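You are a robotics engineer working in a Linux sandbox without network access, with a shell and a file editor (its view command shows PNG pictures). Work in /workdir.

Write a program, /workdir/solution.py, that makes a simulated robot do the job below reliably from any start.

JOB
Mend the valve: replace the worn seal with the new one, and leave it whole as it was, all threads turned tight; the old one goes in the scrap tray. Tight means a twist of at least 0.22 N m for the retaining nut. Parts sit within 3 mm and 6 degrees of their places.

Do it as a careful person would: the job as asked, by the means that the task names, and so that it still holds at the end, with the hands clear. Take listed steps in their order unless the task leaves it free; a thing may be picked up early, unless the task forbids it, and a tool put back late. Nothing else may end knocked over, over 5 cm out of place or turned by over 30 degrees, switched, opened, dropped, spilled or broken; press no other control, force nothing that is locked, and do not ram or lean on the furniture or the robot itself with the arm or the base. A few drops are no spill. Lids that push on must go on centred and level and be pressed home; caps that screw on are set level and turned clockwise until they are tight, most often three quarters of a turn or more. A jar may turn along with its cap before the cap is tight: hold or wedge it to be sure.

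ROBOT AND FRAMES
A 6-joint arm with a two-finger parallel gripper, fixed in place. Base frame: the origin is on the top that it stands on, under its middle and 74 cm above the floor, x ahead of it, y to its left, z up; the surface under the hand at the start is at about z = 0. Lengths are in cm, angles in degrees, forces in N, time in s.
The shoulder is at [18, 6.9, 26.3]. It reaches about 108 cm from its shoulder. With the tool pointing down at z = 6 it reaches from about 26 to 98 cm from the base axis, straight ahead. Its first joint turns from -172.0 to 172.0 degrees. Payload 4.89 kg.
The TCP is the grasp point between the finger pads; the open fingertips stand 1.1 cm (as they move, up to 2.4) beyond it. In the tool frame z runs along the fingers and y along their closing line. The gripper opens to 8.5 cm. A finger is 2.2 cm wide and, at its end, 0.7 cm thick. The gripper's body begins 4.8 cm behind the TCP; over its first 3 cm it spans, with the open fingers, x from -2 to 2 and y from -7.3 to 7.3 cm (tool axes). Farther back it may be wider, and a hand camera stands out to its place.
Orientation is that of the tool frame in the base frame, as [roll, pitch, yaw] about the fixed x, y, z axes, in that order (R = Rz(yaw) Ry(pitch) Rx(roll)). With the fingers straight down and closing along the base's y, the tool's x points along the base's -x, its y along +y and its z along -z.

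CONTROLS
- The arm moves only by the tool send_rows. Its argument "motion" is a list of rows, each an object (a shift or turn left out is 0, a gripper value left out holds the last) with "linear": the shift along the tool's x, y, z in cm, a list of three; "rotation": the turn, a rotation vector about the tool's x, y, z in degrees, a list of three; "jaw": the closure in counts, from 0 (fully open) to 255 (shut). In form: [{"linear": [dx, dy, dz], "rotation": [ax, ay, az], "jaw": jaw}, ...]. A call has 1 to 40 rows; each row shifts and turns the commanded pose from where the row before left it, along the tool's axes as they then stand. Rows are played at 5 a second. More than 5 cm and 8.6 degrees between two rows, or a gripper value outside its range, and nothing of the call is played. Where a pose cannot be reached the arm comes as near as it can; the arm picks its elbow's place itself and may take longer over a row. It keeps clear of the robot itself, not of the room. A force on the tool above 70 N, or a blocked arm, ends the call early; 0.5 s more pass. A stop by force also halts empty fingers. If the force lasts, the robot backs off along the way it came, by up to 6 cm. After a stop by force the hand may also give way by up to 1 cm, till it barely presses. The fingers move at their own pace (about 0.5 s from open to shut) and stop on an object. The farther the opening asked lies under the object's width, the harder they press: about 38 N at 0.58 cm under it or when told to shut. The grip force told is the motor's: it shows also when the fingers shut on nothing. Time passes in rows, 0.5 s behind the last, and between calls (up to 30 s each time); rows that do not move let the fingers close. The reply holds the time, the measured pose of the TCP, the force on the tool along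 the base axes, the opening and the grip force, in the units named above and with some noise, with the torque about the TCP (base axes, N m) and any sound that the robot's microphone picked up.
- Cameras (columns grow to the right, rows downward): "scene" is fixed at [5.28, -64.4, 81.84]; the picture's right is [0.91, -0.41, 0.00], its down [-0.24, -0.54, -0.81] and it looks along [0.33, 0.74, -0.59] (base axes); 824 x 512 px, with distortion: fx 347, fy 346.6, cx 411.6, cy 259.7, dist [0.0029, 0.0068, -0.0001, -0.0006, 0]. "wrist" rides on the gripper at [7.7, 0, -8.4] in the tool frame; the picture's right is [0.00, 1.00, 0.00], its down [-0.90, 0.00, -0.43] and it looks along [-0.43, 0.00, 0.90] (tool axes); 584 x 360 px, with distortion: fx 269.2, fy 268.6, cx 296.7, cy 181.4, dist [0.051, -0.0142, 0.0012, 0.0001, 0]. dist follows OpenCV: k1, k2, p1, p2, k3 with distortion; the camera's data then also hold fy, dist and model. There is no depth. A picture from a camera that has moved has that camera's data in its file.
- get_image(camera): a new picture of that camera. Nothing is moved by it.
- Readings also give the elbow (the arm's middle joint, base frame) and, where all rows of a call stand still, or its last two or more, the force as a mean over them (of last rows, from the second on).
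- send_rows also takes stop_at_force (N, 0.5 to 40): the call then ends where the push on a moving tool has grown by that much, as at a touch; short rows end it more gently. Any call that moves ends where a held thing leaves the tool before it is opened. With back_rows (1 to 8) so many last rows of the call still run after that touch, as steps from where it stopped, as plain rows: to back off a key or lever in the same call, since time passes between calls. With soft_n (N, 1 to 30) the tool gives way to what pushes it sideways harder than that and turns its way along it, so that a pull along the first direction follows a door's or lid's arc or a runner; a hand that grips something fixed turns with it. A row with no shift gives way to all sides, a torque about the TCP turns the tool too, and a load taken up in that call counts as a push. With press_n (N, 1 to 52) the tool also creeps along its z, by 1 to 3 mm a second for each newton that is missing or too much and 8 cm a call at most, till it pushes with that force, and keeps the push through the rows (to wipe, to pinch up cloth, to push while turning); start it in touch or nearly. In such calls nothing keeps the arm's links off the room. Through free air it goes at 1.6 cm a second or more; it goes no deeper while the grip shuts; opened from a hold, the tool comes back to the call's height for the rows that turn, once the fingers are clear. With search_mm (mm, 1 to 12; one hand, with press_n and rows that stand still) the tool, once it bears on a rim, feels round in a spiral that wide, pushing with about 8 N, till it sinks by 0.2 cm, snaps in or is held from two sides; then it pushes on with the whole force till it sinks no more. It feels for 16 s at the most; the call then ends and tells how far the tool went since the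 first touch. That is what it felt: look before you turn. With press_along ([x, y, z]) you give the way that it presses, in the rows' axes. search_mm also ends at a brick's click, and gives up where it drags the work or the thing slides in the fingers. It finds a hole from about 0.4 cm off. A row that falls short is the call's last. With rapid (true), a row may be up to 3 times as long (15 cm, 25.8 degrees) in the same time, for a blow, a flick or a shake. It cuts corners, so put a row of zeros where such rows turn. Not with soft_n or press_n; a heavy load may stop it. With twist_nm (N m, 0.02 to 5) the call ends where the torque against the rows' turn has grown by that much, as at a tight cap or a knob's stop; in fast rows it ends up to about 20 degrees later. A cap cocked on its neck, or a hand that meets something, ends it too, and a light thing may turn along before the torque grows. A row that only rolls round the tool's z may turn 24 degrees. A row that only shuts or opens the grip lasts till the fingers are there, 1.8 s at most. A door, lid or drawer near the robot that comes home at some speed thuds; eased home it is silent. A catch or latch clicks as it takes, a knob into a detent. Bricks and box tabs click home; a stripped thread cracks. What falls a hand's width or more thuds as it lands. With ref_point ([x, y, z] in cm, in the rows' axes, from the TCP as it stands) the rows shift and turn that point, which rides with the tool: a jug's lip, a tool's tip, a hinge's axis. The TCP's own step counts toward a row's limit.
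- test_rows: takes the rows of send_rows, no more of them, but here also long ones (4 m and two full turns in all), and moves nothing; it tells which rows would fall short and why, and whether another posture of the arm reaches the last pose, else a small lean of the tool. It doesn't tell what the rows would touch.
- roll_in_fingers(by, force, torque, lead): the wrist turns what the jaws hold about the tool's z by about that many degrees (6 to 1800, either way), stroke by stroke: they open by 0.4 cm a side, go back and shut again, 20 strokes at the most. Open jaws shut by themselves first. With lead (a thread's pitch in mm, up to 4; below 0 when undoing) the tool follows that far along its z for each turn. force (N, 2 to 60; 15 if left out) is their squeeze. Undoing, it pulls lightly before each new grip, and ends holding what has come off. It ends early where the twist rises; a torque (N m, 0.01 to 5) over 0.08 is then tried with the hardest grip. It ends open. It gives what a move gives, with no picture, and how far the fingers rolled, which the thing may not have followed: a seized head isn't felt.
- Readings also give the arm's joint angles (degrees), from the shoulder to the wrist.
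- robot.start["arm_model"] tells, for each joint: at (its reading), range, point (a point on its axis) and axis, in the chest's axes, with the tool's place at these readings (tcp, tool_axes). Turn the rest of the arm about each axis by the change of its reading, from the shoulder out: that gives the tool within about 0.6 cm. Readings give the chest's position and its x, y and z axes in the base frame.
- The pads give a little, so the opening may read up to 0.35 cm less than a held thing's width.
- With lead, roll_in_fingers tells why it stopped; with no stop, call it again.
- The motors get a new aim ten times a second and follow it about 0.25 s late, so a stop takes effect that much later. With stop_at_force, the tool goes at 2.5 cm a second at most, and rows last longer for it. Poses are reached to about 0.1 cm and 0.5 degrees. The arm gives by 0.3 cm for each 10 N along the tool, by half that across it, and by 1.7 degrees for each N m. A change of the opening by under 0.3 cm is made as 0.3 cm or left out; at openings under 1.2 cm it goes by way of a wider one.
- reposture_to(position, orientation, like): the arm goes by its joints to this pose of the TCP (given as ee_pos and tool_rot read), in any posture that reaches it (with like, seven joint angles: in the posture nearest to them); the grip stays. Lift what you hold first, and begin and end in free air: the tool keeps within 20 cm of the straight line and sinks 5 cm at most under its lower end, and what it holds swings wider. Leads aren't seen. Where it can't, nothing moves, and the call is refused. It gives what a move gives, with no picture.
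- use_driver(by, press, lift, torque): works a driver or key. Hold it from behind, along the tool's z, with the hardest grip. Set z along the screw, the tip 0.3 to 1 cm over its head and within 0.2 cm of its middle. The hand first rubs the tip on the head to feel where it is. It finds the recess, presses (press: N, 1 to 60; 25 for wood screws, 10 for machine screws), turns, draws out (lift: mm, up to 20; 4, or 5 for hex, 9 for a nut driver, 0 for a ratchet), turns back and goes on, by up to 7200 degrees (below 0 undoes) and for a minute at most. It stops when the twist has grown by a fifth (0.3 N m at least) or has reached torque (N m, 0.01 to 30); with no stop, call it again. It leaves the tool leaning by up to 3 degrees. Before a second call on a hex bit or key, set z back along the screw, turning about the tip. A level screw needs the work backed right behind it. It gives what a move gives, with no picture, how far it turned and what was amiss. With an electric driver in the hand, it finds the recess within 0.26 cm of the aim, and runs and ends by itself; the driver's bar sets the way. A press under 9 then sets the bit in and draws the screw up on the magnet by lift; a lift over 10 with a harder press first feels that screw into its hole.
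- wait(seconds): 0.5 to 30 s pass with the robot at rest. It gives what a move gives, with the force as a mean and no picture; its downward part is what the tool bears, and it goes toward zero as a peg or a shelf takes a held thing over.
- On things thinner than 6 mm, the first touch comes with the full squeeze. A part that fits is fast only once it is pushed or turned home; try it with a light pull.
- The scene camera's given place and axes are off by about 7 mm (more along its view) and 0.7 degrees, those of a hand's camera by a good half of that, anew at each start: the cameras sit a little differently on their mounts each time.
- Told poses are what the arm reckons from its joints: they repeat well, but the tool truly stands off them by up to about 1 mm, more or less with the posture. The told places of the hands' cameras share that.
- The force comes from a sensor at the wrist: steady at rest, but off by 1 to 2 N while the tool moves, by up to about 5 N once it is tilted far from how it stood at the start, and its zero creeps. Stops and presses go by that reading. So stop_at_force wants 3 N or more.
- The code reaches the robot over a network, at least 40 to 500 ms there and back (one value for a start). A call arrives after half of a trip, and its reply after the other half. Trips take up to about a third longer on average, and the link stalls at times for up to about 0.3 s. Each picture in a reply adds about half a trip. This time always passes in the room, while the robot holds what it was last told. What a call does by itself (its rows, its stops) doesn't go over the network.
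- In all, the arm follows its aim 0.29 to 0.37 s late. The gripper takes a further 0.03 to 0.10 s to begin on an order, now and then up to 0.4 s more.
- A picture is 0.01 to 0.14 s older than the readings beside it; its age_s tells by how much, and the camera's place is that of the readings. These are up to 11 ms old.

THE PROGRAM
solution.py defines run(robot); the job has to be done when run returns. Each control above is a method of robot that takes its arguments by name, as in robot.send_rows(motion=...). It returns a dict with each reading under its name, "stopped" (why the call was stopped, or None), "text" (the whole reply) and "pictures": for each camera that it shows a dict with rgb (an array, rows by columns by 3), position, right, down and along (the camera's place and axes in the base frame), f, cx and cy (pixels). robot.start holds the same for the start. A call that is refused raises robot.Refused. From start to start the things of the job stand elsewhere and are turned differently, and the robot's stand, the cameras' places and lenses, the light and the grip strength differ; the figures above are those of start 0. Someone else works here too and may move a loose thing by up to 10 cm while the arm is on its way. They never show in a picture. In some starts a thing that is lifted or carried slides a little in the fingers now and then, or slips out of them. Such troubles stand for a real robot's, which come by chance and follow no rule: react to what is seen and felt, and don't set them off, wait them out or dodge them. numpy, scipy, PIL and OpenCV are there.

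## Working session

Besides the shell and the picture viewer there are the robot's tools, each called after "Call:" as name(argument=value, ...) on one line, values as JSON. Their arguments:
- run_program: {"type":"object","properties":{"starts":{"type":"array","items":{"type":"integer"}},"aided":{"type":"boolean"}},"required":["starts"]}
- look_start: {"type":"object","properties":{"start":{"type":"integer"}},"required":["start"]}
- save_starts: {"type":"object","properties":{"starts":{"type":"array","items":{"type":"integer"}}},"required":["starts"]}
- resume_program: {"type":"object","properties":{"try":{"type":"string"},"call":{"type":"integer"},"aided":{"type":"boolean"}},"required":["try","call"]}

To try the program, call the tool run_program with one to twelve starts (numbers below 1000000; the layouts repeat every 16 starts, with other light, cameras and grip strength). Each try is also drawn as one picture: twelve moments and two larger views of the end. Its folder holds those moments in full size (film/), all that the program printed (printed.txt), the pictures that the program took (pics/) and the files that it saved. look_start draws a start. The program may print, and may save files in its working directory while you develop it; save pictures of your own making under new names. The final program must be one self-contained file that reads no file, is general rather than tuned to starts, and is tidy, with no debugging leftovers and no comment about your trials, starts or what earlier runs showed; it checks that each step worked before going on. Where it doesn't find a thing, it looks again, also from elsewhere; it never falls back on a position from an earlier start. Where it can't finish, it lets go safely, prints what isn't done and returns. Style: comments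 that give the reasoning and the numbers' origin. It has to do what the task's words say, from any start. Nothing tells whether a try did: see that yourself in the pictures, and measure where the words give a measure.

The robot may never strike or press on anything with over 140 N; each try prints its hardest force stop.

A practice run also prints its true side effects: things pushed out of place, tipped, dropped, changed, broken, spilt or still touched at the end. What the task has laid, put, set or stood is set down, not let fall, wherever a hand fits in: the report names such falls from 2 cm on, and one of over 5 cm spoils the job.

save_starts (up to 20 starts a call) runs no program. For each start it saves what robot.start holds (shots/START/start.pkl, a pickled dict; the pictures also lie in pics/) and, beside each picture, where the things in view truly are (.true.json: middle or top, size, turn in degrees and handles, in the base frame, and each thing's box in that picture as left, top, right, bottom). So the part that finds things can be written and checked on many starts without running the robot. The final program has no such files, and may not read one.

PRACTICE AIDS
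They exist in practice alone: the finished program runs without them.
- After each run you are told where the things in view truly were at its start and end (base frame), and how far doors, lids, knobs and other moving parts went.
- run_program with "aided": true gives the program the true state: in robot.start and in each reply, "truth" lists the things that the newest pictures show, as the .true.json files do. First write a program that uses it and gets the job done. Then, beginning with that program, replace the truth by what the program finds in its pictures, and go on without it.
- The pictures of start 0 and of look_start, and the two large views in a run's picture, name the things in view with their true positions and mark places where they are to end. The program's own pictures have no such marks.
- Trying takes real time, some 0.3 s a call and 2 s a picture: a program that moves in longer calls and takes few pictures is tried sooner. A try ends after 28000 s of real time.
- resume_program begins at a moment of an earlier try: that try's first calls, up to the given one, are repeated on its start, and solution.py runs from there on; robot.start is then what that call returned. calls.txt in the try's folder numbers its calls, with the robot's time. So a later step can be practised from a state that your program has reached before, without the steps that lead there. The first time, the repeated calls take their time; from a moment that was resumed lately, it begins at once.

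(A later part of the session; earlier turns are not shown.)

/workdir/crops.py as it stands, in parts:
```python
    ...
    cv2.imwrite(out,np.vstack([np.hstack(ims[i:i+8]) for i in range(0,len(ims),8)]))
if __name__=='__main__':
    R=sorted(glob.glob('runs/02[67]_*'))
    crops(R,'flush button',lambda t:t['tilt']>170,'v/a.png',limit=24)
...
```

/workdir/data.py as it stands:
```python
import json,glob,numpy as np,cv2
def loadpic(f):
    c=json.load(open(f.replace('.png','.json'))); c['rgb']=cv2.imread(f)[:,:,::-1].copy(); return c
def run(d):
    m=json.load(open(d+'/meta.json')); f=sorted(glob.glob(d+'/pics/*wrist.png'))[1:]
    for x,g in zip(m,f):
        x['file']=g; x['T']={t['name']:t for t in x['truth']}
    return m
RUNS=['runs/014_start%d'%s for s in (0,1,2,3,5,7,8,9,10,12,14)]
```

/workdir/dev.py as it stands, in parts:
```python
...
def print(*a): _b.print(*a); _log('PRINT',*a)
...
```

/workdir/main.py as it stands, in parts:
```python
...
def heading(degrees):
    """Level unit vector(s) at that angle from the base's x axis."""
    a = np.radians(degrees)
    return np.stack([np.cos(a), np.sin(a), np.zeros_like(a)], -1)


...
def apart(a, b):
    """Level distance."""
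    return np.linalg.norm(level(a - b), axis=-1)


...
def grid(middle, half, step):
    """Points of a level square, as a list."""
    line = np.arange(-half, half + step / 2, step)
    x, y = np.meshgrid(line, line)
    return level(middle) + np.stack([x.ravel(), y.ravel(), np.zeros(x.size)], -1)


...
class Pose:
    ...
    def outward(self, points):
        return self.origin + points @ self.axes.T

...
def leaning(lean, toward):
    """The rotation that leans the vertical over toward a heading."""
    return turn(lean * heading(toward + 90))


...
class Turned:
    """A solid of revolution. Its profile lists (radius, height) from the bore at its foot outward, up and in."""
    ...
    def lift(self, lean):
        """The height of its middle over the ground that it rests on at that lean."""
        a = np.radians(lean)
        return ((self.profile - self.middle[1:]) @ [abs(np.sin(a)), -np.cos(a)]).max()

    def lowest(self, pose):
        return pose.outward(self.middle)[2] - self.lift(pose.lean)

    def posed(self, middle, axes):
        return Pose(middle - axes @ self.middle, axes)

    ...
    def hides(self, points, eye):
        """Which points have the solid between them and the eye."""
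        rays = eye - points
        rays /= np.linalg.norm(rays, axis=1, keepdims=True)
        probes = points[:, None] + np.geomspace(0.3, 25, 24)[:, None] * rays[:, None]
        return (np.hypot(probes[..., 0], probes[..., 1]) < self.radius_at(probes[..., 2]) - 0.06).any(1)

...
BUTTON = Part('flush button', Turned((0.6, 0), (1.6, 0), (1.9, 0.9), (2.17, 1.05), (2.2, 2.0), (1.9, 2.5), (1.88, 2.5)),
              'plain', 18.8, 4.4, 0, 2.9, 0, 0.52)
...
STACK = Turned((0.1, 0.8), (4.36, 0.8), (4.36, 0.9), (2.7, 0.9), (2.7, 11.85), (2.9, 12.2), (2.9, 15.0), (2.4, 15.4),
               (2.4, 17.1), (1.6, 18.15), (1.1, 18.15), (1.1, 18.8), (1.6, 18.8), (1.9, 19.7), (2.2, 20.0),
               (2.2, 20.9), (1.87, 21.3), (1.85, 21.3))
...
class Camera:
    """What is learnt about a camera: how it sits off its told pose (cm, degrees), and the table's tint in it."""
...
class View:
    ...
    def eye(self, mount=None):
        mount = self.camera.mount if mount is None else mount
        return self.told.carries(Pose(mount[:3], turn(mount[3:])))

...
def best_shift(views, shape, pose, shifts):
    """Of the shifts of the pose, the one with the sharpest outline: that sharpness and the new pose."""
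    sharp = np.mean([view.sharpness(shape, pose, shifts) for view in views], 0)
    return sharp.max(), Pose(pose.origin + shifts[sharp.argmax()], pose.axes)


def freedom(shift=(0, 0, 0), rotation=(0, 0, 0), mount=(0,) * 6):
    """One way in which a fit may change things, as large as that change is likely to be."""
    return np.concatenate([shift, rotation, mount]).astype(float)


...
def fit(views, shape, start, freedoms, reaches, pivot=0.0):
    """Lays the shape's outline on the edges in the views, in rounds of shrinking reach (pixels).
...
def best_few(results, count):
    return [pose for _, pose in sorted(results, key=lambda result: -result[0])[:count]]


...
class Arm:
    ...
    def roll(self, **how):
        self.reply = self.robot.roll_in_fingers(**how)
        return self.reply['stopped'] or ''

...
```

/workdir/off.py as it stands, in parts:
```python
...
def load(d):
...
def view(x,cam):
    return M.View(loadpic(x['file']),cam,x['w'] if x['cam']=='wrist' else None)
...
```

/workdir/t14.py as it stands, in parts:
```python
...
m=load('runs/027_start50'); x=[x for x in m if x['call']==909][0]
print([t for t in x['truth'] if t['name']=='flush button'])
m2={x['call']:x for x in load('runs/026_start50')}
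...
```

View /workdir/v/a.png

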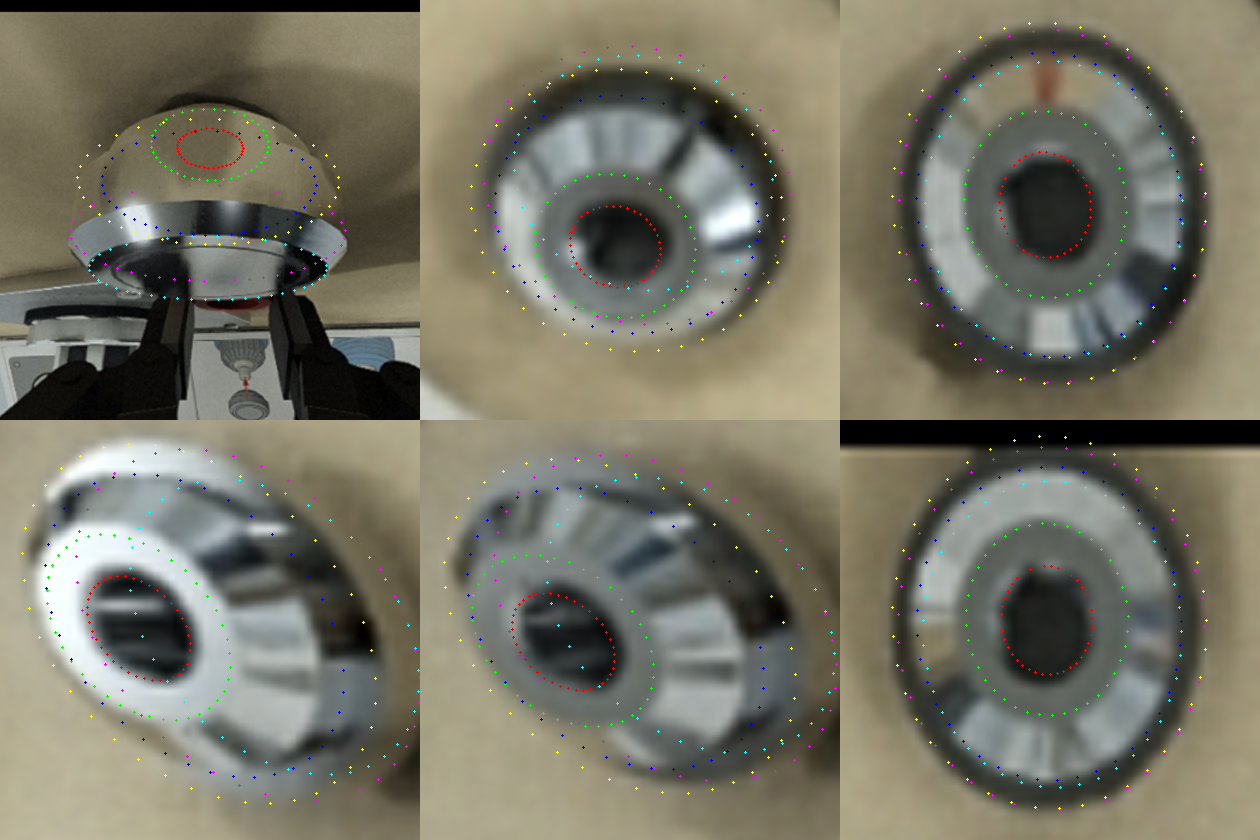

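```bash
cd /workdir && cat > ds.py <<'EOF'
from off import *
import re
PARTS={p.name:p for p in (M.BUTTON,M.NUT,M.FLOAT,M.PISTON,M.WORN_SEAL,M.NEW_SEAL)}
def events(pattern):
    E=[]
    for d in sorted(glob.glob(pattern)):
        m={x['call']:x for x in load(d)}; looks=[]
        for l in open(d+'/log.txt'):
            k=re.match(r'(\d+) look ',l)
            if k: looks.append(int(k.group(1)))
            k=re.match(r'## fallen (.*?) (\d) \[([-\d.]+), ([-\d.]+)',l)
            if k:
                xs=[m[c] for c in looks[-3:]]; place=np.array([float(k.group(3)),float(k.group(4)),0]); name=k.group(1)
                t=[t for x in xs for t in x['truth'] if t['name']==name and M.apart(np.array(t['centre']),place)<3 and t['centre'][2]<5]
                near=[t['name'] for x in xs for t in x['truth'] if 'centre' in t and M.apart(np.array(t['centre']),place)<6 and t['centre'][2]<5]
                E.append(dict(d=d,name=name,xs=xs,place=place,t=t[0] if t else None,near=sorted(set(near))))
    return E
def views(e):
    x=e['xs'][0]; cam=M.Camera(); cam.mount=np.array(x['mount']); cam.tint=np.array(x['tint']); valve=np.array(x['valve'])
    vs=[view(x,cam) for x in e['xs']]
    return [v for v in vs if not M.STACK.hides((e['place']+M.UP-valve)[None],v.eye().origin-valve)[0]],valve
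EOF
cat > t15.py <<'EOF'
from ds import *
import sys,time
from multiprocessing import Pool
class Creased(M.Turned):
    def edges(self, eye):
        p,t=super().edges(eye)
        angles=np.arange(0,360,7.5); out,along=M.heading(angles),M.heading(angles+90); c=self.profile
        faces=np.roll(c,-1,0)-c; n=faces[:,::-1]*[1,-1]
        facing=n[:,:1]*(out@eye-c[:,:1])+n[:,1:]*(eye[2]-c[:,1:])>0
        P,T=[],[]
        for i in self.creases:
            s=facing[i]&facing[i-1]; P.append((c[i,0]*out+c[i,1]*M.UP)[s]); T.append(along[s])
        P,T=np.vstack(P),np.vstack(T); s=~self.hides(P,eye) if len(P) else np.zeros(0,bool)
        return np.vstack([p,P[s]]),np.vstack([t,T[s]])
prof=((0.63,0),(1.15,0),(1.85,0.75),(2.0,1.3),(2.2,1.35),(2.2,2.0),(1.9,2.5),(1.88,2.5))
B=Creased(*prof); B.creases=(1,2,5)
SH={'old':M.BUTTON.shape,'new':M.Turned(*prof),'crease':B}
def hyp(vs,part,shape,place,grounds):
    res=[]
    shifts=np.vstack([M.grid(0*M.UP,2,0.2)+g*M.UP for g in grounds])
    for lean in (0,20,45,90,135,160,180):
        starts=[M.best_shift(vs,shape,shape.posed(place+shape.lift(lean)*M.UP,M.leaning(lean,t)),shifts) for t in (range(0,360,15) if lean%180 else [0])]
        for st in M.best_few(starts,2):
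            tumble=[M.freedom(shift=0.2*M.UP)]+[M.freedom(rotation=10*a) for a in st.axes.T[:2]] if lean%180 else [M.freedom(shift=0.1*M.UP)]
            s,p=M.fit(vs,shape,st,M.SLIDE+tumble,(6,4,3,2,2) if lean%180 else (4,3,2),shape.height/2)
            res.append((s,p.lean,shape.lowest(p),p.outward(shape.middle)))
    return res
def f(e):
    vs,valve=views(e)
    if len(vs)<2: return ''
    out='%s %s %s n%d %s'%(e['d'][5:],e['place'][:2],e['t'] and e['t']['tilt'],len(vs),'valve' if M.apart(e['place'],valve)<9 else '')
    for k,shape in SH.items():
        r=hyp(vs,M.BUTTON,shape,e['place'],(0,0.4))
        ok=lambda q:e['t'] and abs(q[1]-e['t']['tilt'])<12 and np.linalg.norm(q[3]-e['t']['centre'])<0.6
        g=max([q for q in r if ok(q)],key=lambda q:q[0],default=(0,0,0)); b=max([q for q in r if not ok(q)],key=lambda q:q[0])
        out+=' | %s %.2f(%.1f) vs %.2f(%d,%.1f)'%(k,g[0],g[2],b[0],b[1],b[2])
    return out
if __name__=='__main__':
    E=[e for e in events('runs/02[67]_*') if e['name']=='flush button']
    keep=[];seen=[]
    for e in E:
        if not any(e['d']==d and M.apart(e['place'],p)<2.5 for d,p in seen): keep.append(e); seen.append((e['d'],e['place']))
    for o in Pool(2).map(f,keep): print(o)
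EOF
time python3 t15.py
```

```text
026_start48 [ 82. -42.] 0 n3  | old 0.71(0.5) vs 0.70(15,0.3) | new 0.72(0.5) vs 0.70(15,0.2) | crease 0.77(0.3) vs 0.68(24,0.4)
026_start49 [83. 12.] 47 n3  | old 0.56(0.0) vs 0.48(83,0.0) | new 0.56(0.4) vs 0.52(81,0.4) | crease 0.60(0.4) vs 0.50(34,0.1)
026_start49 [84. 15.] 47 n3  | old 0.53(0.1) vs 0.52(128,0.6) | new 0.56(0.5) vs 0.52(85,0.4) | crease 0.57(0.5) vs 0.46(34,0.0)
026_start50 [55. 20.] 134 n3  | old 0.62(-0.1) vs 0.58(90,-0.2) | new 0.68(-0.1) vs 0.59(86,-0.0) | crease 0.68(-0.0) vs 0.58(84,0.0)
026_start51 [ 49. -14.] 0 n3  | old 0.67(0.0) vs 0.62(18,-0.0) | new 0.69(0.0) vs 0.65(20,-0.1) | crease 0.73(0.0) vs 0.65(18,-0.1)
026_start51 [ 45. -11.] 0 n3  | old 0.66(0.3) vs 0.65(13,-0.0) | new 0.71(0.0) vs 0.66(19,-0.0) | crease 0.75(0.0) vs 0.63(22,-0.0)
027_start48 [ 51. -28.] None n2 valve | old 0.00(0.0) vs 0.53(87,0.3) | new 0.00(0.0) vs 0.61(74,0.6) | crease 0.00(0.0) vs 0.56(84,0.1)
027_start48 [ 62. -27.] None n2 valve | old 0.00(0.0) vs 0.32(96,-0.1) | new 0.00(0.0) vs 0.42(90,-0.1) | crease 0.00(0.0) vs 0.34(86,-0.0)
027_start48 [74. 24.] None n3  | old 0.00(0.0) vs 0.45(120,0.3) | new 0.00(0.0) vs 0.40(122,0.3) | crease 0.00(0.0) vs 0.41(120,0.3)
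027_start48 [63. 25.] None n3  | old 0.00(0.0) vs 0.00(134,-0.0) | new 0.00(0.0) vs 0.00(135,0.0) | crease 0.00(0.0) vs 0.00(134,0.4)
027_start48 [55. -3.] None n3  | old 0.00(0.0) vs 0.43(81,0.4) | new 0.00(0.0) vs 0.50(80,-0.2) | crease 0.00(0.0) vs 0.37(80,-0.1)
027_start48 [ 59. -27.] None n2 valve | old 0.00(0.0) vs 0.62(81,-0.0) | new 0.00(0.0) vs 0.73(82,-0.0) | crease 0.00(0.0) vs 0.55(88,-0.0)
027_start48 [78. 27.] None n3  | old 0.00(0.0) vs 0.51(65,0.0) | new 0.00(0.0) vs 0.48(67,0.1) | crease 0.00(0.0) vs 0.43(69,0.1)
027_start48 [80. 24.] None n3  | old 0.00(0.0) vs 0.54(64,0.1) | new 0.00(0.0) vs 0.50(66,0.5) | crease 0.00(0.0) vs 0.47(65,0.5)
027_start49 [107.  -2.] 0 n3  | old 0.64(-0.0) vs 0.56(85,-0.1) | new 0.64(-0.0) vs 0.62(86,-0.1) | crease 0.66(-0.0) vs 0.57(14,-0.1)
027_start49 [ 59. -13.] 0 n3  | old 0.68(-0.0) vs 0.54(46,-0.3) | new 0.70(-0.0) vs 0.54(129,-0.3) | crease 0.71(-0.0) vs 0.58(27,-0.2)
027_start50 [ 70. -14.] 180 n3  | old 0.72(0.3) vs 0.82(0,-0.1) | new 0.72(0.4) vs 0.82(0,-0.1) | crease 0.76(0.0) vs 0.81(0,-0.2)
027_start50 [43. -5.] None n3  | old 0.00(0.0) vs 0.34(108,-0.1) | new 0.00(0.0) vs 0.34(35,-0.0) | crease 0.00(0.0) vs 0.35(35,-0.0)
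027_start50 [ 43. -10.] 0 n3  | old 0.73(0.0) vs 0.61(40,-0.2) | new 0.74(0.0) vs 0.63(34,-0.2) | crease 0.78(0.0) vs 0.67(21,-0.2)
027_start51 [100.  -7.] 180 n3  | old 0.63(0.0) vs 0.60(45,-0.2) | new 0.62(-0.0) vs 0.62(92,-0.2) | crease 0.69(-0.0) vs 0.66(0,-0.1)
027_start51 [ 53. -23.] None n3  | old 0.00(0.0) vs 0.30(140,0.5) | new 0.00(0.0) vs 0.32(133,0.5) | crease 0.00(0.0) vs 0.29(168,0.3)
027_start51 [ 10. -37.] None n3  | old 0.00(0.0) vs 0.33(77,0.4) | new 0.00(0.0) vs 0.29(80,0.0) | crease 0.00(0.0) vs 0.27(78,-0.0)
027_start51 [ 54. -27.] 47 n3  | old 0.55(-0.4) vs 0.51(124,-0.1) | new 0.61(-0.3) vs 0.50(131,-0.0) | crease 0.60(-0.1) vs 0.57(34,-0.2)
027_start51 [ 59. -22.] 180 n3  | old 0.73(0.0) vs 0.79(0,-0.1) | new 0.69(-0.0) vs 0.80(0,-0.1) | crease 0.75(-0.0) vs 0.78(0,-0.2)
real	4m48.259s
user	8m10.783s
sys	0m56.984s
```

```bash
cd /workdir && wc -l main.py && sed -n 1,520p main.py
```

```text
1491 main.py
"""Replaces the worn seal of a flush valve.

The valve is a stem on a bolted plate. From below it carries the seal, the piston, the float, the retaining nut
and the flush button. The robot takes these off from the top, parks them on bare table, lays the worn seal in the
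scrap tray and builds the valve up again on the new seal.

All things are found by laying their outlines on the edges in the wrist camera's pictures. Lengths are in cm,
angles in degrees, forces in N; the table is at z = 0.
"""
from contextlib import suppress
from dataclasses import dataclass
from itertools import product

import cv2
import numpy as np
from scipy.ndimage import map_coordinates
from scipy.spatial import ConvexHull
from scipy.spatial.transform import Rotation


class Mishap(Exception):
    """A step went wrong in a way that a fresh attempt may mend."""


class Lost(Mishap):
    """The part has got away."""


class OutOfReach(Mishap):
    """The arm has no way to the place."""


class GiveUp(Exception):
    """The job cannot go on."""


# ---------------------------------------------------------------- geometry

UP = np.array([0.0, 0.0, 1.0])


def heading(degrees):
    """Level unit vector(s) at that angle from the base's x axis."""
    a = np.radians(degrees)
    return np.stack([np.cos(a), np.sin(a), np.zeros_like(a)], -1)


def azimuth(vector):
    return np.degrees(np.arctan2(vector[1], vector[0]))


def wrap(degrees):
    return (degrees + 180) % 360 - 180


def level(points):
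    return np.asarray(points, float) * [1, 1, 0]


def apart(a, b):
    """Level distance."""
    return np.linalg.norm(level(a - b), axis=-1)


def circle(radius, z, count=16):
    return radius * heading(np.arange(count) * 360.0 / count) + z * UP


def grid(middle, half, step):
    """Points of a level square, as a list."""
    line = np.arange(-half, half + step / 2, step)
    x, y = np.meshgrid(line, line)
    return level(middle) + np.stack([x.ravel(), y.ravel(), np.zeros(x.size)], -1)


def turn(vector):
    """Rotation matrix of a rotation vector."""
    return Rotation.from_rotvec(vector, degrees=True).as_matrix()


def tool_axes(yaw, tilt):
    """The fingers close level, and point down but for a tilt toward `yaw`; the camera is on the side behind."""
    return turn(yaw * UP) @ np.diag([-1.0, 1.0, -1.0]) @ turn([0, -tilt, 0])


@dataclass
class Pose:
    """A frame: its origin and its axes as columns. A part's origin is the middle of its foot."""
    origin: np.ndarray
    axes: np.ndarray

    @property
    def lean(self):
        return np.degrees(np.arccos(np.clip(self.axes[2, 2], -1, 1)))

    def outward(self, points):
        return self.origin + points @ self.axes.T

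    def inward(self, points):
        return (points - self.origin) @ np.linalg.inv(self.axes).T

    def carries(self, other):
        return Pose(self.outward(other.origin), self.axes @ other.axes)

    def sees(self, other):
        return Pose(self.inward(other.origin), np.linalg.inv(self.axes) @ other.axes)


def leaning(lean, toward):
    """The rotation that leans the vertical over toward a heading."""
    return turn(lean * heading(toward + 90))


def upright(origin, yaw=0.0):
    return Pose(np.array(origin, float), turn(yaw * UP))


# ---------------------------------------------------------------- shapes

class Turned:
    """A solid of revolution. Its profile lists (radius, height) from the bore at its foot outward, up and in."""

    def __init__(self, *profile):
        self.profile = np.array(profile, float)
        self.radius, self.height = self.profile.max(0)
        self.middle = self.height / 2 * UP

    def lift(self, lean):
        """The height of its middle over the ground that it rests on at that lean."""
        a = np.radians(lean)
        return ((self.profile - self.middle[1:]) @ [abs(np.sin(a)), -np.cos(a)]).max()

    def lowest(self, pose):
        return pose.outward(self.middle)[2] - self.lift(pose.lean)

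    def posed(self, middle, axes):
        return Pose(middle - axes @ self.middle, axes)

    def radius_at(self, z):
        radii, heights = self.profile[1:-1].T
        return np.interp(z, heights, radii, left=0, right=0)

    def wall_points(self):
        """Points in the wall: seen from any side, they fall inside the outline."""
        return np.vstack([circle(0.5 * (self.radius_at(z) + 1.2), z, 12) for z in np.array([0.2, 0.6, 0.9]) * self.height])

    def hides(self, points, eye):
        """Which points have the solid between them and the eye."""
        rays = eye - points
        rays /= np.linalg.norm(rays, axis=1, keepdims=True)
        probes = points[:, None] + np.geomspace(0.3, 25, 24)[:, None] * rays[:, None]
        return (np.hypot(probes[..., 0], probes[..., 1]) < self.radius_at(probes[..., 2]) - 0.06).any(1)

    def edges(self, eye):
        """Points and tangents of the outline as the eye sees it, and of the rims of the bore."""
        angles = np.arange(0, 360, 7.5)
        out, along = heading(angles), heading(angles + 90)
        corners = self.profile
        faces = np.roll(corners, -1, 0) - corners
        normals = faces[:, ::-1] * [1, -1]
        facing = normals[:, :1] * (out @ eye - corners[:, :1]) + normals[:, 1:] * (eye[2] - corners[:, 1:]) > 0
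        points, tangents = [], []
        for i, (r, z) in enumerate(corners):
            # A rim is outline where one of its two faces is turned to the eye and the other away.
            seen = facing[0] if i == 0 else facing[i - 1] if i == len(corners) - 1 else facing[i] != facing[i - 1]
            points.append((r * out + z * UP)[seen])
            tangents.append(along[seen])
            # A wall is outline where its normal is square to the line of sight.
            if faces[i, 1] > 0.35:
                cosine = (r - normals[i, 1] * (eye[2] - z) / normals[i, 0]) / max(np.hypot(*eye[:2]), 1e-6)
                for side in (-1, 1) if abs(cosine) < 1 else ():
                    limb = heading(azimuth(eye) + side * np.degrees(np.arccos(cosine)))
                    wall = faces[i, 0] * limb + faces[i, 1] * UP
                    count = int(np.ceil(np.linalg.norm(wall) / 0.35))
                    points.append(r * limb + z * UP + (np.arange(count)[:, None] + 0.5) / count * wall)
                    tangents.append(np.tile(wall, (count, 1)))
        points, tangents = np.vstack(points), np.vstack(tangents)
        seen = ~self.hides(points, eye)
        return points[seen], tangents[seen]


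class Square:
    """The straight stretches of a level square rim, and the solid that stands in its middle, if any."""

    def __init__(self, half, z, core=None):
        self.core = core
        stretch = np.linspace(-0.75, 0.75, 16)[:, None] * half
        sides = (0, 90, 180, 270)
        self.points = np.vstack([half * heading(side) + stretch * heading(side + 90) + z * UP for side in sides])
        self.tangents = np.repeat([heading(side + 90) for side in sides], len(stretch), 0)

    def edges(self, eye):
        if self.core is None:
            return self.points, self.tangents
        seen = ~self.core.hides(self.points, eye)
        points, tangents = self.core.edges(eye)
        return np.vstack([self.points[seen], points]), np.vstack([self.tangents[seen], tangents])


@dataclass(eq=False)
class Part:
    name: str
    shape: Turned
    colour: str
    seat: float    # height of its foot in the whole valve
    width: float   # where the fingers take it
    tilt: float    # of the hand that takes it
    rise: float    # of the TCP over its foot
    back: float    # of the TCP behind its axis
    support: float   # the least share of its outline that has to show; less for black rubber and chrome

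    def grasp(self, foot, yaw):
        """The TCP's place for taking the part where it stands upright."""
        return foot + self.rise * UP - self.back * heading(yaw)


# The sizes are the parts' own, measured in pictures. Button and nut sit at the top of the stem and are taken from
# above. The others are taken with the hand tilted by 45 degrees and a little behind the axis: so the stem passes
# the gripper's body by 1.3 cm, and the camera stays off the table. A seal is taken by its hub, above the flange.
SEAL = Turned((1.12, 0), (2.85, 0.03), (2.86, 0.42), (1.77, 0.42), (1.77, 1.6), (1.12, 1.6))
WORN_SEAL = Part('worn seal', SEAL, 'black', 5.0, 3.6, 45, 3.0, 0.83, 0.5)
NEW_SEAL = Part('new seal', SEAL, 'red', 5.0, 3.6, 45, 3.0, 0.83, 0.55)
PISTON = Part('piston', Turned((1.14, 0), (2.9, 0), (2.9, 0.5), (2.72, 0.5), (2.7, 4.3), (2.1, 5.2), (1.14, 5.2)),
              'plain', 6.6, 5.4, 45, 3.4, 0.4, 0.64)
FLOAT = Part('float', Turned((1.14, 0), (2.6, 0), (2.9, 0.3), (2.9, 3.2), (2.5, 3.6), (1.14, 3.6)),
             'blue', 11.8, 5.8, 45, 2.4, 0.4, 0.7)
NUT = Part('retaining nut', Turned((1.15, 0), (2.38, 0), (2.4, 1.5), (1.6, 2.66), (1.15, 2.66)),
           'plain', 15.4, 4.8, 0, 2.5, 0, 0.7)
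BUTTON = Part('flush button', Turned((0.6, 0), (1.6, 0), (1.9, 0.9), (2.17, 1.05), (2.2, 2.0), (1.9, 2.5), (1.88, 2.5)),
              'plain', 18.8, 4.4, 0, 2.9, 0, 0.52)

# The whole valve over its plate: gasket, seat and piston, float, nut, stem, button.
STACK = Turned((0.1, 0.8), (4.36, 0.8), (4.36, 0.9), (2.7, 0.9), (2.7, 11.85), (2.9, 12.2), (2.9, 15.0), (2.4, 15.4),
               (2.4, 17.1), (1.6, 18.15), (1.1, 18.15), (1.1, 18.8), (1.6, 18.8), (1.9, 19.7), (2.2, 20.0),
               (2.2, 20.9), (1.87, 21.3), (1.85, 21.3))
VALVE = Square(7.02, 0.68, STACK)
TRAY = Square(5.5, 2.2)
TRAY_FLOOR = 0.4
STEM_TOP = 20.05    # the end of the pin that takes the button
THREAD_TOP = 18.0   # from here up the stem narrows to that pin, which leads a bore on from 0.5 cm off

# ---------------------------------------------------------------- pictures

# `red` and `blue` are the logarithms of R/G and B/G less those of the table, which takes out the camera's colour
# cast and all shading; `light` is the logarithm of the brightness over that of the surroundings. In (red, blue),
# grey things are near (-0.1, 0.2), the float (-0.6, 0.55), the new seal (0.8, 0) and the tray (0.3, -0.45), or
# (0.17, -0.1) where it has a sheen.
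COLOURS = {
    'table': lambda red, blue, light: (np.hypot(red, blue) < 0.09) & (light > -0.7),
    'grey': lambda red, blue, light: (blue - 0.5 * red > 0.12) & (blue - red < 0.6) & (red < 0.1),
    'blue': lambda red, blue, light: (blue - red > 0.7) & (red < -0.25),
    'red': lambda red, blue, light: (red > 0.4) & (blue > -0.25),
    'orange': lambda red, blue, light: (red > 0.11) & (red < 0.5) & (blue < -0.06),
    'black': lambda red, blue, light: (light < -0.5) & (np.hypot(red, blue) < 0.4),
    # White, grey or chrome, which mirrors whatever is over it: anything but table or a strong colour.
    'plain': lambda red, blue, light: ((np.hypot(red, blue) > 0.09) | (abs(light) > 0.35)) & (abs(blue - red) < 0.6),
}

# The wrist camera in the tool's frame, as the robot's description gives it.
WRIST_CAMERA = Pose(np.array([7.7, 0, -8.4]), np.array([[0, 1, 0], [-0.904, 0, -0.427], [-0.427, 0, 0.904]]).T)


def finger_reach(opening):
    """How far the fingertips stand beyond the TCP: they swing forward as they close."""
    return np.interp(opening, [0, 3.6, 5.8, 8.5], [2.4, 2.27, 1.9, 1.1])


class Camera:
    """What is learnt about a camera: how it sits off its told pose (cm, degrees), and the table's tint in it."""

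    def __init__(self):
        self.mount = np.zeros(6)
        self.tint = np.array([0.06, -0.19])


class View:
    """One picture. Given the gripper's opening, it is the wrist camera's, and the fingers are masked out."""

    def __init__(self, picture, camera, opening=None):
        self.camera = camera
        u, _, vt = np.linalg.svd(np.array([picture[key] for key in ('right', 'down', 'along')], float).T)
        self.told = Pose(np.array(picture['position'], float), u @ vt)
        self.focal = np.array([picture['f'], picture.get('fy', picture['f'])])
        self.centre = np.array([picture['cx'], picture['cy']])
        self.dist = picture.get('dist', [0] * 5)

        rgb = cv2.GaussianBlur(np.asarray(picture['rgb'], np.float32), (0, 0), 0.8)
        r, g, b = cv2.split(rgb)
        # Brightness counts less than colour, so that shadows make weak edges.
        self.contrast = np.dstack([0.2 * (r + g + b), r - g, b - g])
        r, g, b = cv2.split(np.log(cv2.GaussianBlur(rgb, (0, 0), 0.8) + 6))
        self.tint = np.dstack([r - g, b - g])
        light = (r + g + b) / 3
        self.light = light - cv2.medianBlur((light * 40).astype(np.uint8), 75) / np.float32(40)
        self.unmasked = np.ones(light.shape, np.uint8)
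        if opening is not None:
            self.mask_fingers(opening)

    def mask_fingers(self, opening):
        tip, half = finger_reach(opening), opening / 2
        pad = [(x, half + y, z) for x in (-1.25, 1.25) for y in (-0.15, 1.0) for z in (tip + 0.2, tip - 4)]
        link = [(x, half + y, z) for x in (-2, 2) for y, z in ((0.4, tip - 3.5), (1.8, tip - 2), (-0.5, -5), (5, -5.5))]
        for corners in (pad, link):
            for side in (1, -1):
                pixels, _ = self.project(self.told.outward(WRIST_CAMERA.inward(np.array(corners) * [1, side, 1])))
                cv2.fillConvexPoly(self.unmasked, cv2.convexHull(pixels.round().astype(np.int32)), 0)

    def eye(self, mount=None):
        mount = self.camera.mount if mount is None else mount
        return self.told.carries(Pose(mount[:3], turn(mount[3:])))

    def project(self, points, mount=None):
        """The points' pixels (OpenCV's lens model), and which of them are in sight."""
        own = self.eye(mount).inward(points)
        x, y = (np.clip(own[..., k] / np.maximum(own[..., 2], 0.1), -1.6, 1.6) for k in (0, 1))
        k1, k2, p1, p2, k3 = self.dist
        rr = x * x + y * y
        scale = 1 + rr * (k1 + rr * (k2 + rr * k3))
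        pixels = self.centre + self.focal * np.stack([x * scale + 2 * p1 * x * y + p2 * (rr + 2 * x * x),
                                                      y * scale + 2 * p2 * x * y + p1 * (rr + 2 * y * y)], -1)
        inside = (own[..., 2] > 1) & (pixels > 3).all(-1) & (pixels < np.array(self.light.shape[::-1]) - 4).all(-1)
        return pixels, inside & (self.pick(self.unmasked, pixels) > 0)

    @staticmethod
    def pick(image, pixels):
        columns = np.clip(pixels[..., 0].round().astype(int), 0, image.shape[1] - 1)
        rows = np.clip(pixels[..., 1].round().astype(int), 0, image.shape[0] - 1)
        return image[rows, columns]

    def shows(self, colour, points, table=None):
        """Which points show the colour, and which are in sight at all."""
        pixels, seen = self.project(points)
        tint = self.pick(self.tint, pixels) - (self.camera.tint if table is None else table)
        return COLOURS[colour](tint[..., 0], tint[..., 1], self.pick(self.light, pixels)) & seen, seen

    def share(self, colour, points, table=None):
        """The share of each set of points that shows the colour; less, if much of the set is out of sight."""
        matches, seen = self.shows(colour, points, table)
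        return matches.sum(-1) / np.maximum(seen.sum(-1), 0.6 * seen.shape[-1])

    def tint_at(self, points):
        return np.median(self.pick(self.tint, self.project(points)[0]), axis=-2)

    def outline(self, shape, pose):
        """The shape's edge points in its own frame, their pixels, the normals there, and which are in sight."""
        points, tangents = shape.edges(pose.inward(self.eye().origin))
        pixels, seen = self.project(pose.outward(points))
        along = self.project(pose.outward(points + 0.01 * tangents))[0] - pixels
        along /= np.maximum(np.linalg.norm(along, axis=1, keepdims=True), 1e-9)
        return points, pixels, along[:, ::-1] * [1, -1], seen

    def sharpness(self, shape, pose, shifts):
        """How sharp the outline is in the picture (0 to 1), for each shift of the pose."""
        points, _, normals, _ = self.outline(shape, pose)
        pixels, seen = self.project(pose.outward(points) + shifts[:, None])
        change = self.pick(self.contrast, pixels + 1.5 * normals) - self.pick(self.contrast, pixels - 1.5 * normals)
        sharp = np.minimum(np.linalg.norm(change, axis=-1) / 20, 1) * seen
        return sharp.sum(1) / np.maximum(seen.sum(1), 0.6 * len(points))

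    def news(self, earlier, colour, points):
        """Which points show the colour and have changed since an earlier view from here, and which are in sight."""
        now, before = (view.pick(view.contrast, view.project(points)[0]) for view in (self, earlier))
        matches, seen = self.shows(colour, points)
        return matches & (np.linalg.norm(now - before, axis=-1) > 10), seen

    def find_edges(self, pixels, normals, reach):
        """Looks across each expected edge, `reach` pixels to either side, for a sharp and near change of colour.

        Returns its strength (0 for none, up to 1) and its pixel. Grain makes changes of up to 4 levels.
        """
        steps = np.arange(-reach - 1.5, reach + 1.51, 0.5)
        line = pixels[:, None] + steps[:, None] * normals[:, None]
        band = line[:, :, None] + np.array([[-1], [0], [1]]) * (normals[:, ::-1] * [1, -1])[:, None, None]
        colours = np.stack([map_coordinates(channel, [band[..., 1], band[..., 0]], order=1, mode='nearest').mean(2)
                            for channel in np.moveaxis(self.contrast, -1, 0)], -1)
        change = np.linalg.norm(colours[:, 4:] - colours[:, :-4], axis=-1)
        before, here, after, steps = change[:, :-2], change[:, 1:-1], change[:, 2:], steps[3:-3]
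        peak = (here > before) & (here >= after) & (here > 4) & (self.pick(self.unmasked, line[:, 3:-3]) > 0)
        merit = peak * np.minimum(here, 30) * np.exp(-0.7 * (steps / reach) ** 2)
        best = np.arange(len(pixels)), merit.argmax(1)
        before, here, after = before[best], here[best], after[best]
        offsets = steps[best[1]] + 0.25 * (after - before) / np.maximum(2 * here - before - after, 1e-6)
        return peak[best] * np.minimum(here / 15, 1), pixels + offsets[:, None] * normals


def best_shift(views, shape, pose, shifts):
    """Of the shifts of the pose, the one with the sharpest outline: that sharpness and the new pose."""
    sharp = np.mean([view.sharpness(shape, pose, shifts) for view in views], 0)
    return sharp.max(), Pose(pose.origin + shifts[sharp.argmax()], pose.axes)


def freedom(shift=(0, 0, 0), rotation=(0, 0, 0), mount=(0,) * 6):
    """One way in which a fit may change things, as large as that change is likely to be."""
    return np.concatenate([shift, rotation, mount]).astype(float)


SLIDE = [freedom(shift=(1, 0, 0)), freedom(shift=(0, 1, 0))]
SWIVEL = [freedom(rotation=10 * UP)]
MOUNT = [freedom(mount=0.3 * unit) for unit in np.eye(6)]   # about 0.3 cm and 0.3 degrees, by the description


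def fit(views, shape, start, freedoms, reaches, pivot=0.0):
    """Lays the shape's outline on the edges in the views, in rounds of shrinking reach (pixels).

    The shape turns about the point at height `pivot` on its axis. With MOUNT among the freedoms, the camera's mount
    is corrected too. Returns the support, the share of the outline that lies on a clear edge, and the pose.
    """
    camera, freedoms = views[0].camera, np.array(freedoms)
    first_mount, amounts = camera.mount, np.zeros(len(freedoms))

    def state(amounts):
        change = amounts @ freedoms
        axes = turn(change[3:6]) @ start.axes
        return Pose(start.origin + change[:3] + pivot * (start.axes - axes)[:, 2], axes), first_mount + change[6:]

    def misses(amounts, matches):
        pose, mount = state(amounts)
        return np.concatenate([((view.project(pose.outward(points), mount)[0] - pixels) * normals).sum(1)
                               for view, points, pixels, normals in matches])

    for reach in reaches:
        pose, camera.mount = state(amounts)
        matches, strengths, in_sight = [], [], 0
        for view in views:
            points, pixels, normals, seen = view.outline(shape, pose)
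            strength, pixels = view.find_edges(pixels, normals, reach)
            found = seen & (strength > 0)
            matches.append((view, points[found], pixels[found], normals[found]))
            strengths.append(strength[found])
            in_sight += seen.sum()
        miss = misses(amounts, matches)
        slopes = np.stack([misses(amounts + 0.01 * unit, matches) - miss for unit in np.eye(len(amounts))], 1) / 0.01
        step = np.zeros(len(amounts))
        for _ in range(6):
            # Cauchy weights keep stray edges out; neighbouring points err alike, so four of them count as one.
            weighted = 0.25 * slopes.T / (1 + ((miss + slopes @ step) / max(0.6, reach / 4)) ** 2)
            step = -np.linalg.solve(weighted @ slopes + np.eye(len(amounts)), weighted @ miss + amounts)
        amounts = amounts + step
    pose, camera.mount = state(amounts)
    return np.concatenate(strengths) @ np.exp(-0.5 * misses(amounts, matches) ** 2) / max(in_sight, 30), pose


def best_of(results):
    return max(results, key=lambda result: result[0], default=(0, None))


def best_few(results, count):
    return [pose for _, pose in sorted(results, key=lambda result: -result[0])[:count]]


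def peaks(places, scores, count, floor, spacing):
    """The best scores over the floor with their places, no two of them closer than the spacing."""
    scores, found = np.array(scores, float), []
    while len(found) < count and len(scores) and scores.max() > floor:
        found.append((scores.max(), places[scores.argmax()]))
        scores[apart(places, found[-1][1]) < spacing] = -np.inf
    return found


def blobs(view, colour, places, inner, outer, count):
    """Places where the inner points show the colour and the outer ones do not."""
    places = places[view.shows(colour, places + inner[0])[0] | view.shows(colour, places + inner[len(inner) // 2])[0]]
    scores = view.share(colour, places[:, None] + inner) - view.share(colour, places[:, None] + outer)
    return [place for _, place in peaks(places, scores, count, 0.15, 0.7 * np.hypot(*outer[0, :2]))]


ROUND_PLATE = circle(11, 0, 24)   # just outside the corners of the valve's plate


def valve_guesses(view, middle, half):
    """Places where a blue ring stands over a grey plate on evenly tinted ground, with their scores."""
    places = grid(middle, half, 0.7)
    blue = view.share('blue', places[:, None] + circle(2.6, FLOAT.seat + 2.4, 12))
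    places, blue = places[blue > 0.2, None], blue[blue > 0.2]
    if not len(places):
        return []
    table = view.tint_at(places + ROUND_PLATE)[:, None]
    scores = blue * view.share('grey', places + circle(6, 0.7), table) * view.share('table', places + ROUND_PLATE, table)
    return peaks(places[:, 0], scores, 3, 0.1, 6)


def fit_square(view, shape, place):
    starts = [best_shift([view], shape, upright(place, yaw), grid(0 * UP, 2, 0.2)) for yaw in range(0, 90, 5)]
    return best_of(fit([view], shape, start, SLIDE + SWIVEL, (5, 3, 2)) for start in best_few(starts, 3))


def spot_tray(view, middle, half):
    """The pose of the scrap tray, or None. The leaflet's prints and wooden things have no such rim."""
    inner = np.vstack([circle(2.5, 1), circle(4.5, 1)])
    support, pose = best_of(fit_square(view, TRAY, place)
                            for place in blobs(view, 'orange', grid(middle, half, 0.7), inner, circle(9, 1), 2))
    if support > 0.45 and view.share('orange', pose.origin + circle(4.3, 1)) > 0.6:
        return pose
    return None


def spot_part(view, part, places):
    """The support and pose of the best match for the part at the places on the table."""
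    shape, results = part.shape, []
    inner = np.vstack([circle(1.6, 0.7 * shape.height, 12), circle(2.2, 0.6 * shape.height, 12)])
    for place in blobs(view, part.colour, places, inner, circle(4.5, 0.5 * shape.height), 6):
        _, start = best_shift([view], shape, upright(place), grid(0 * UP, 1.4, 0.2))
        support, pose = fit([view], shape, start, SLIDE, (4, 2.5, 2))
        if coloured([view], part, pose) > 0.55:
            results.append((support, pose))
    return best_of(results)


def coloured(views, part, pose):
    return np.mean([view.share(part.colour, pose.outward(part.shape.wall_points())) for view in views])


def fit_on_stem(views, part, valve):
    """The support and pose of the best match for the part anywhere from its seat up the stem."""
    shifts, results = np.outer(np.arange(-5, 6) / 10, UP), []
    for z in np.arange(part.seat, STEM_TOP + 0.5, 1.0):
        _, start = best_shift(views, part.shape, upright(valve + z * UP), shifts)
        results.append(fit(views, part.shape, start, [freedom(shift=0.3 * UP)], (3, 2)))
    return best_of(result for result in results if coloured(views, part, result[1]) > 0.5)
```

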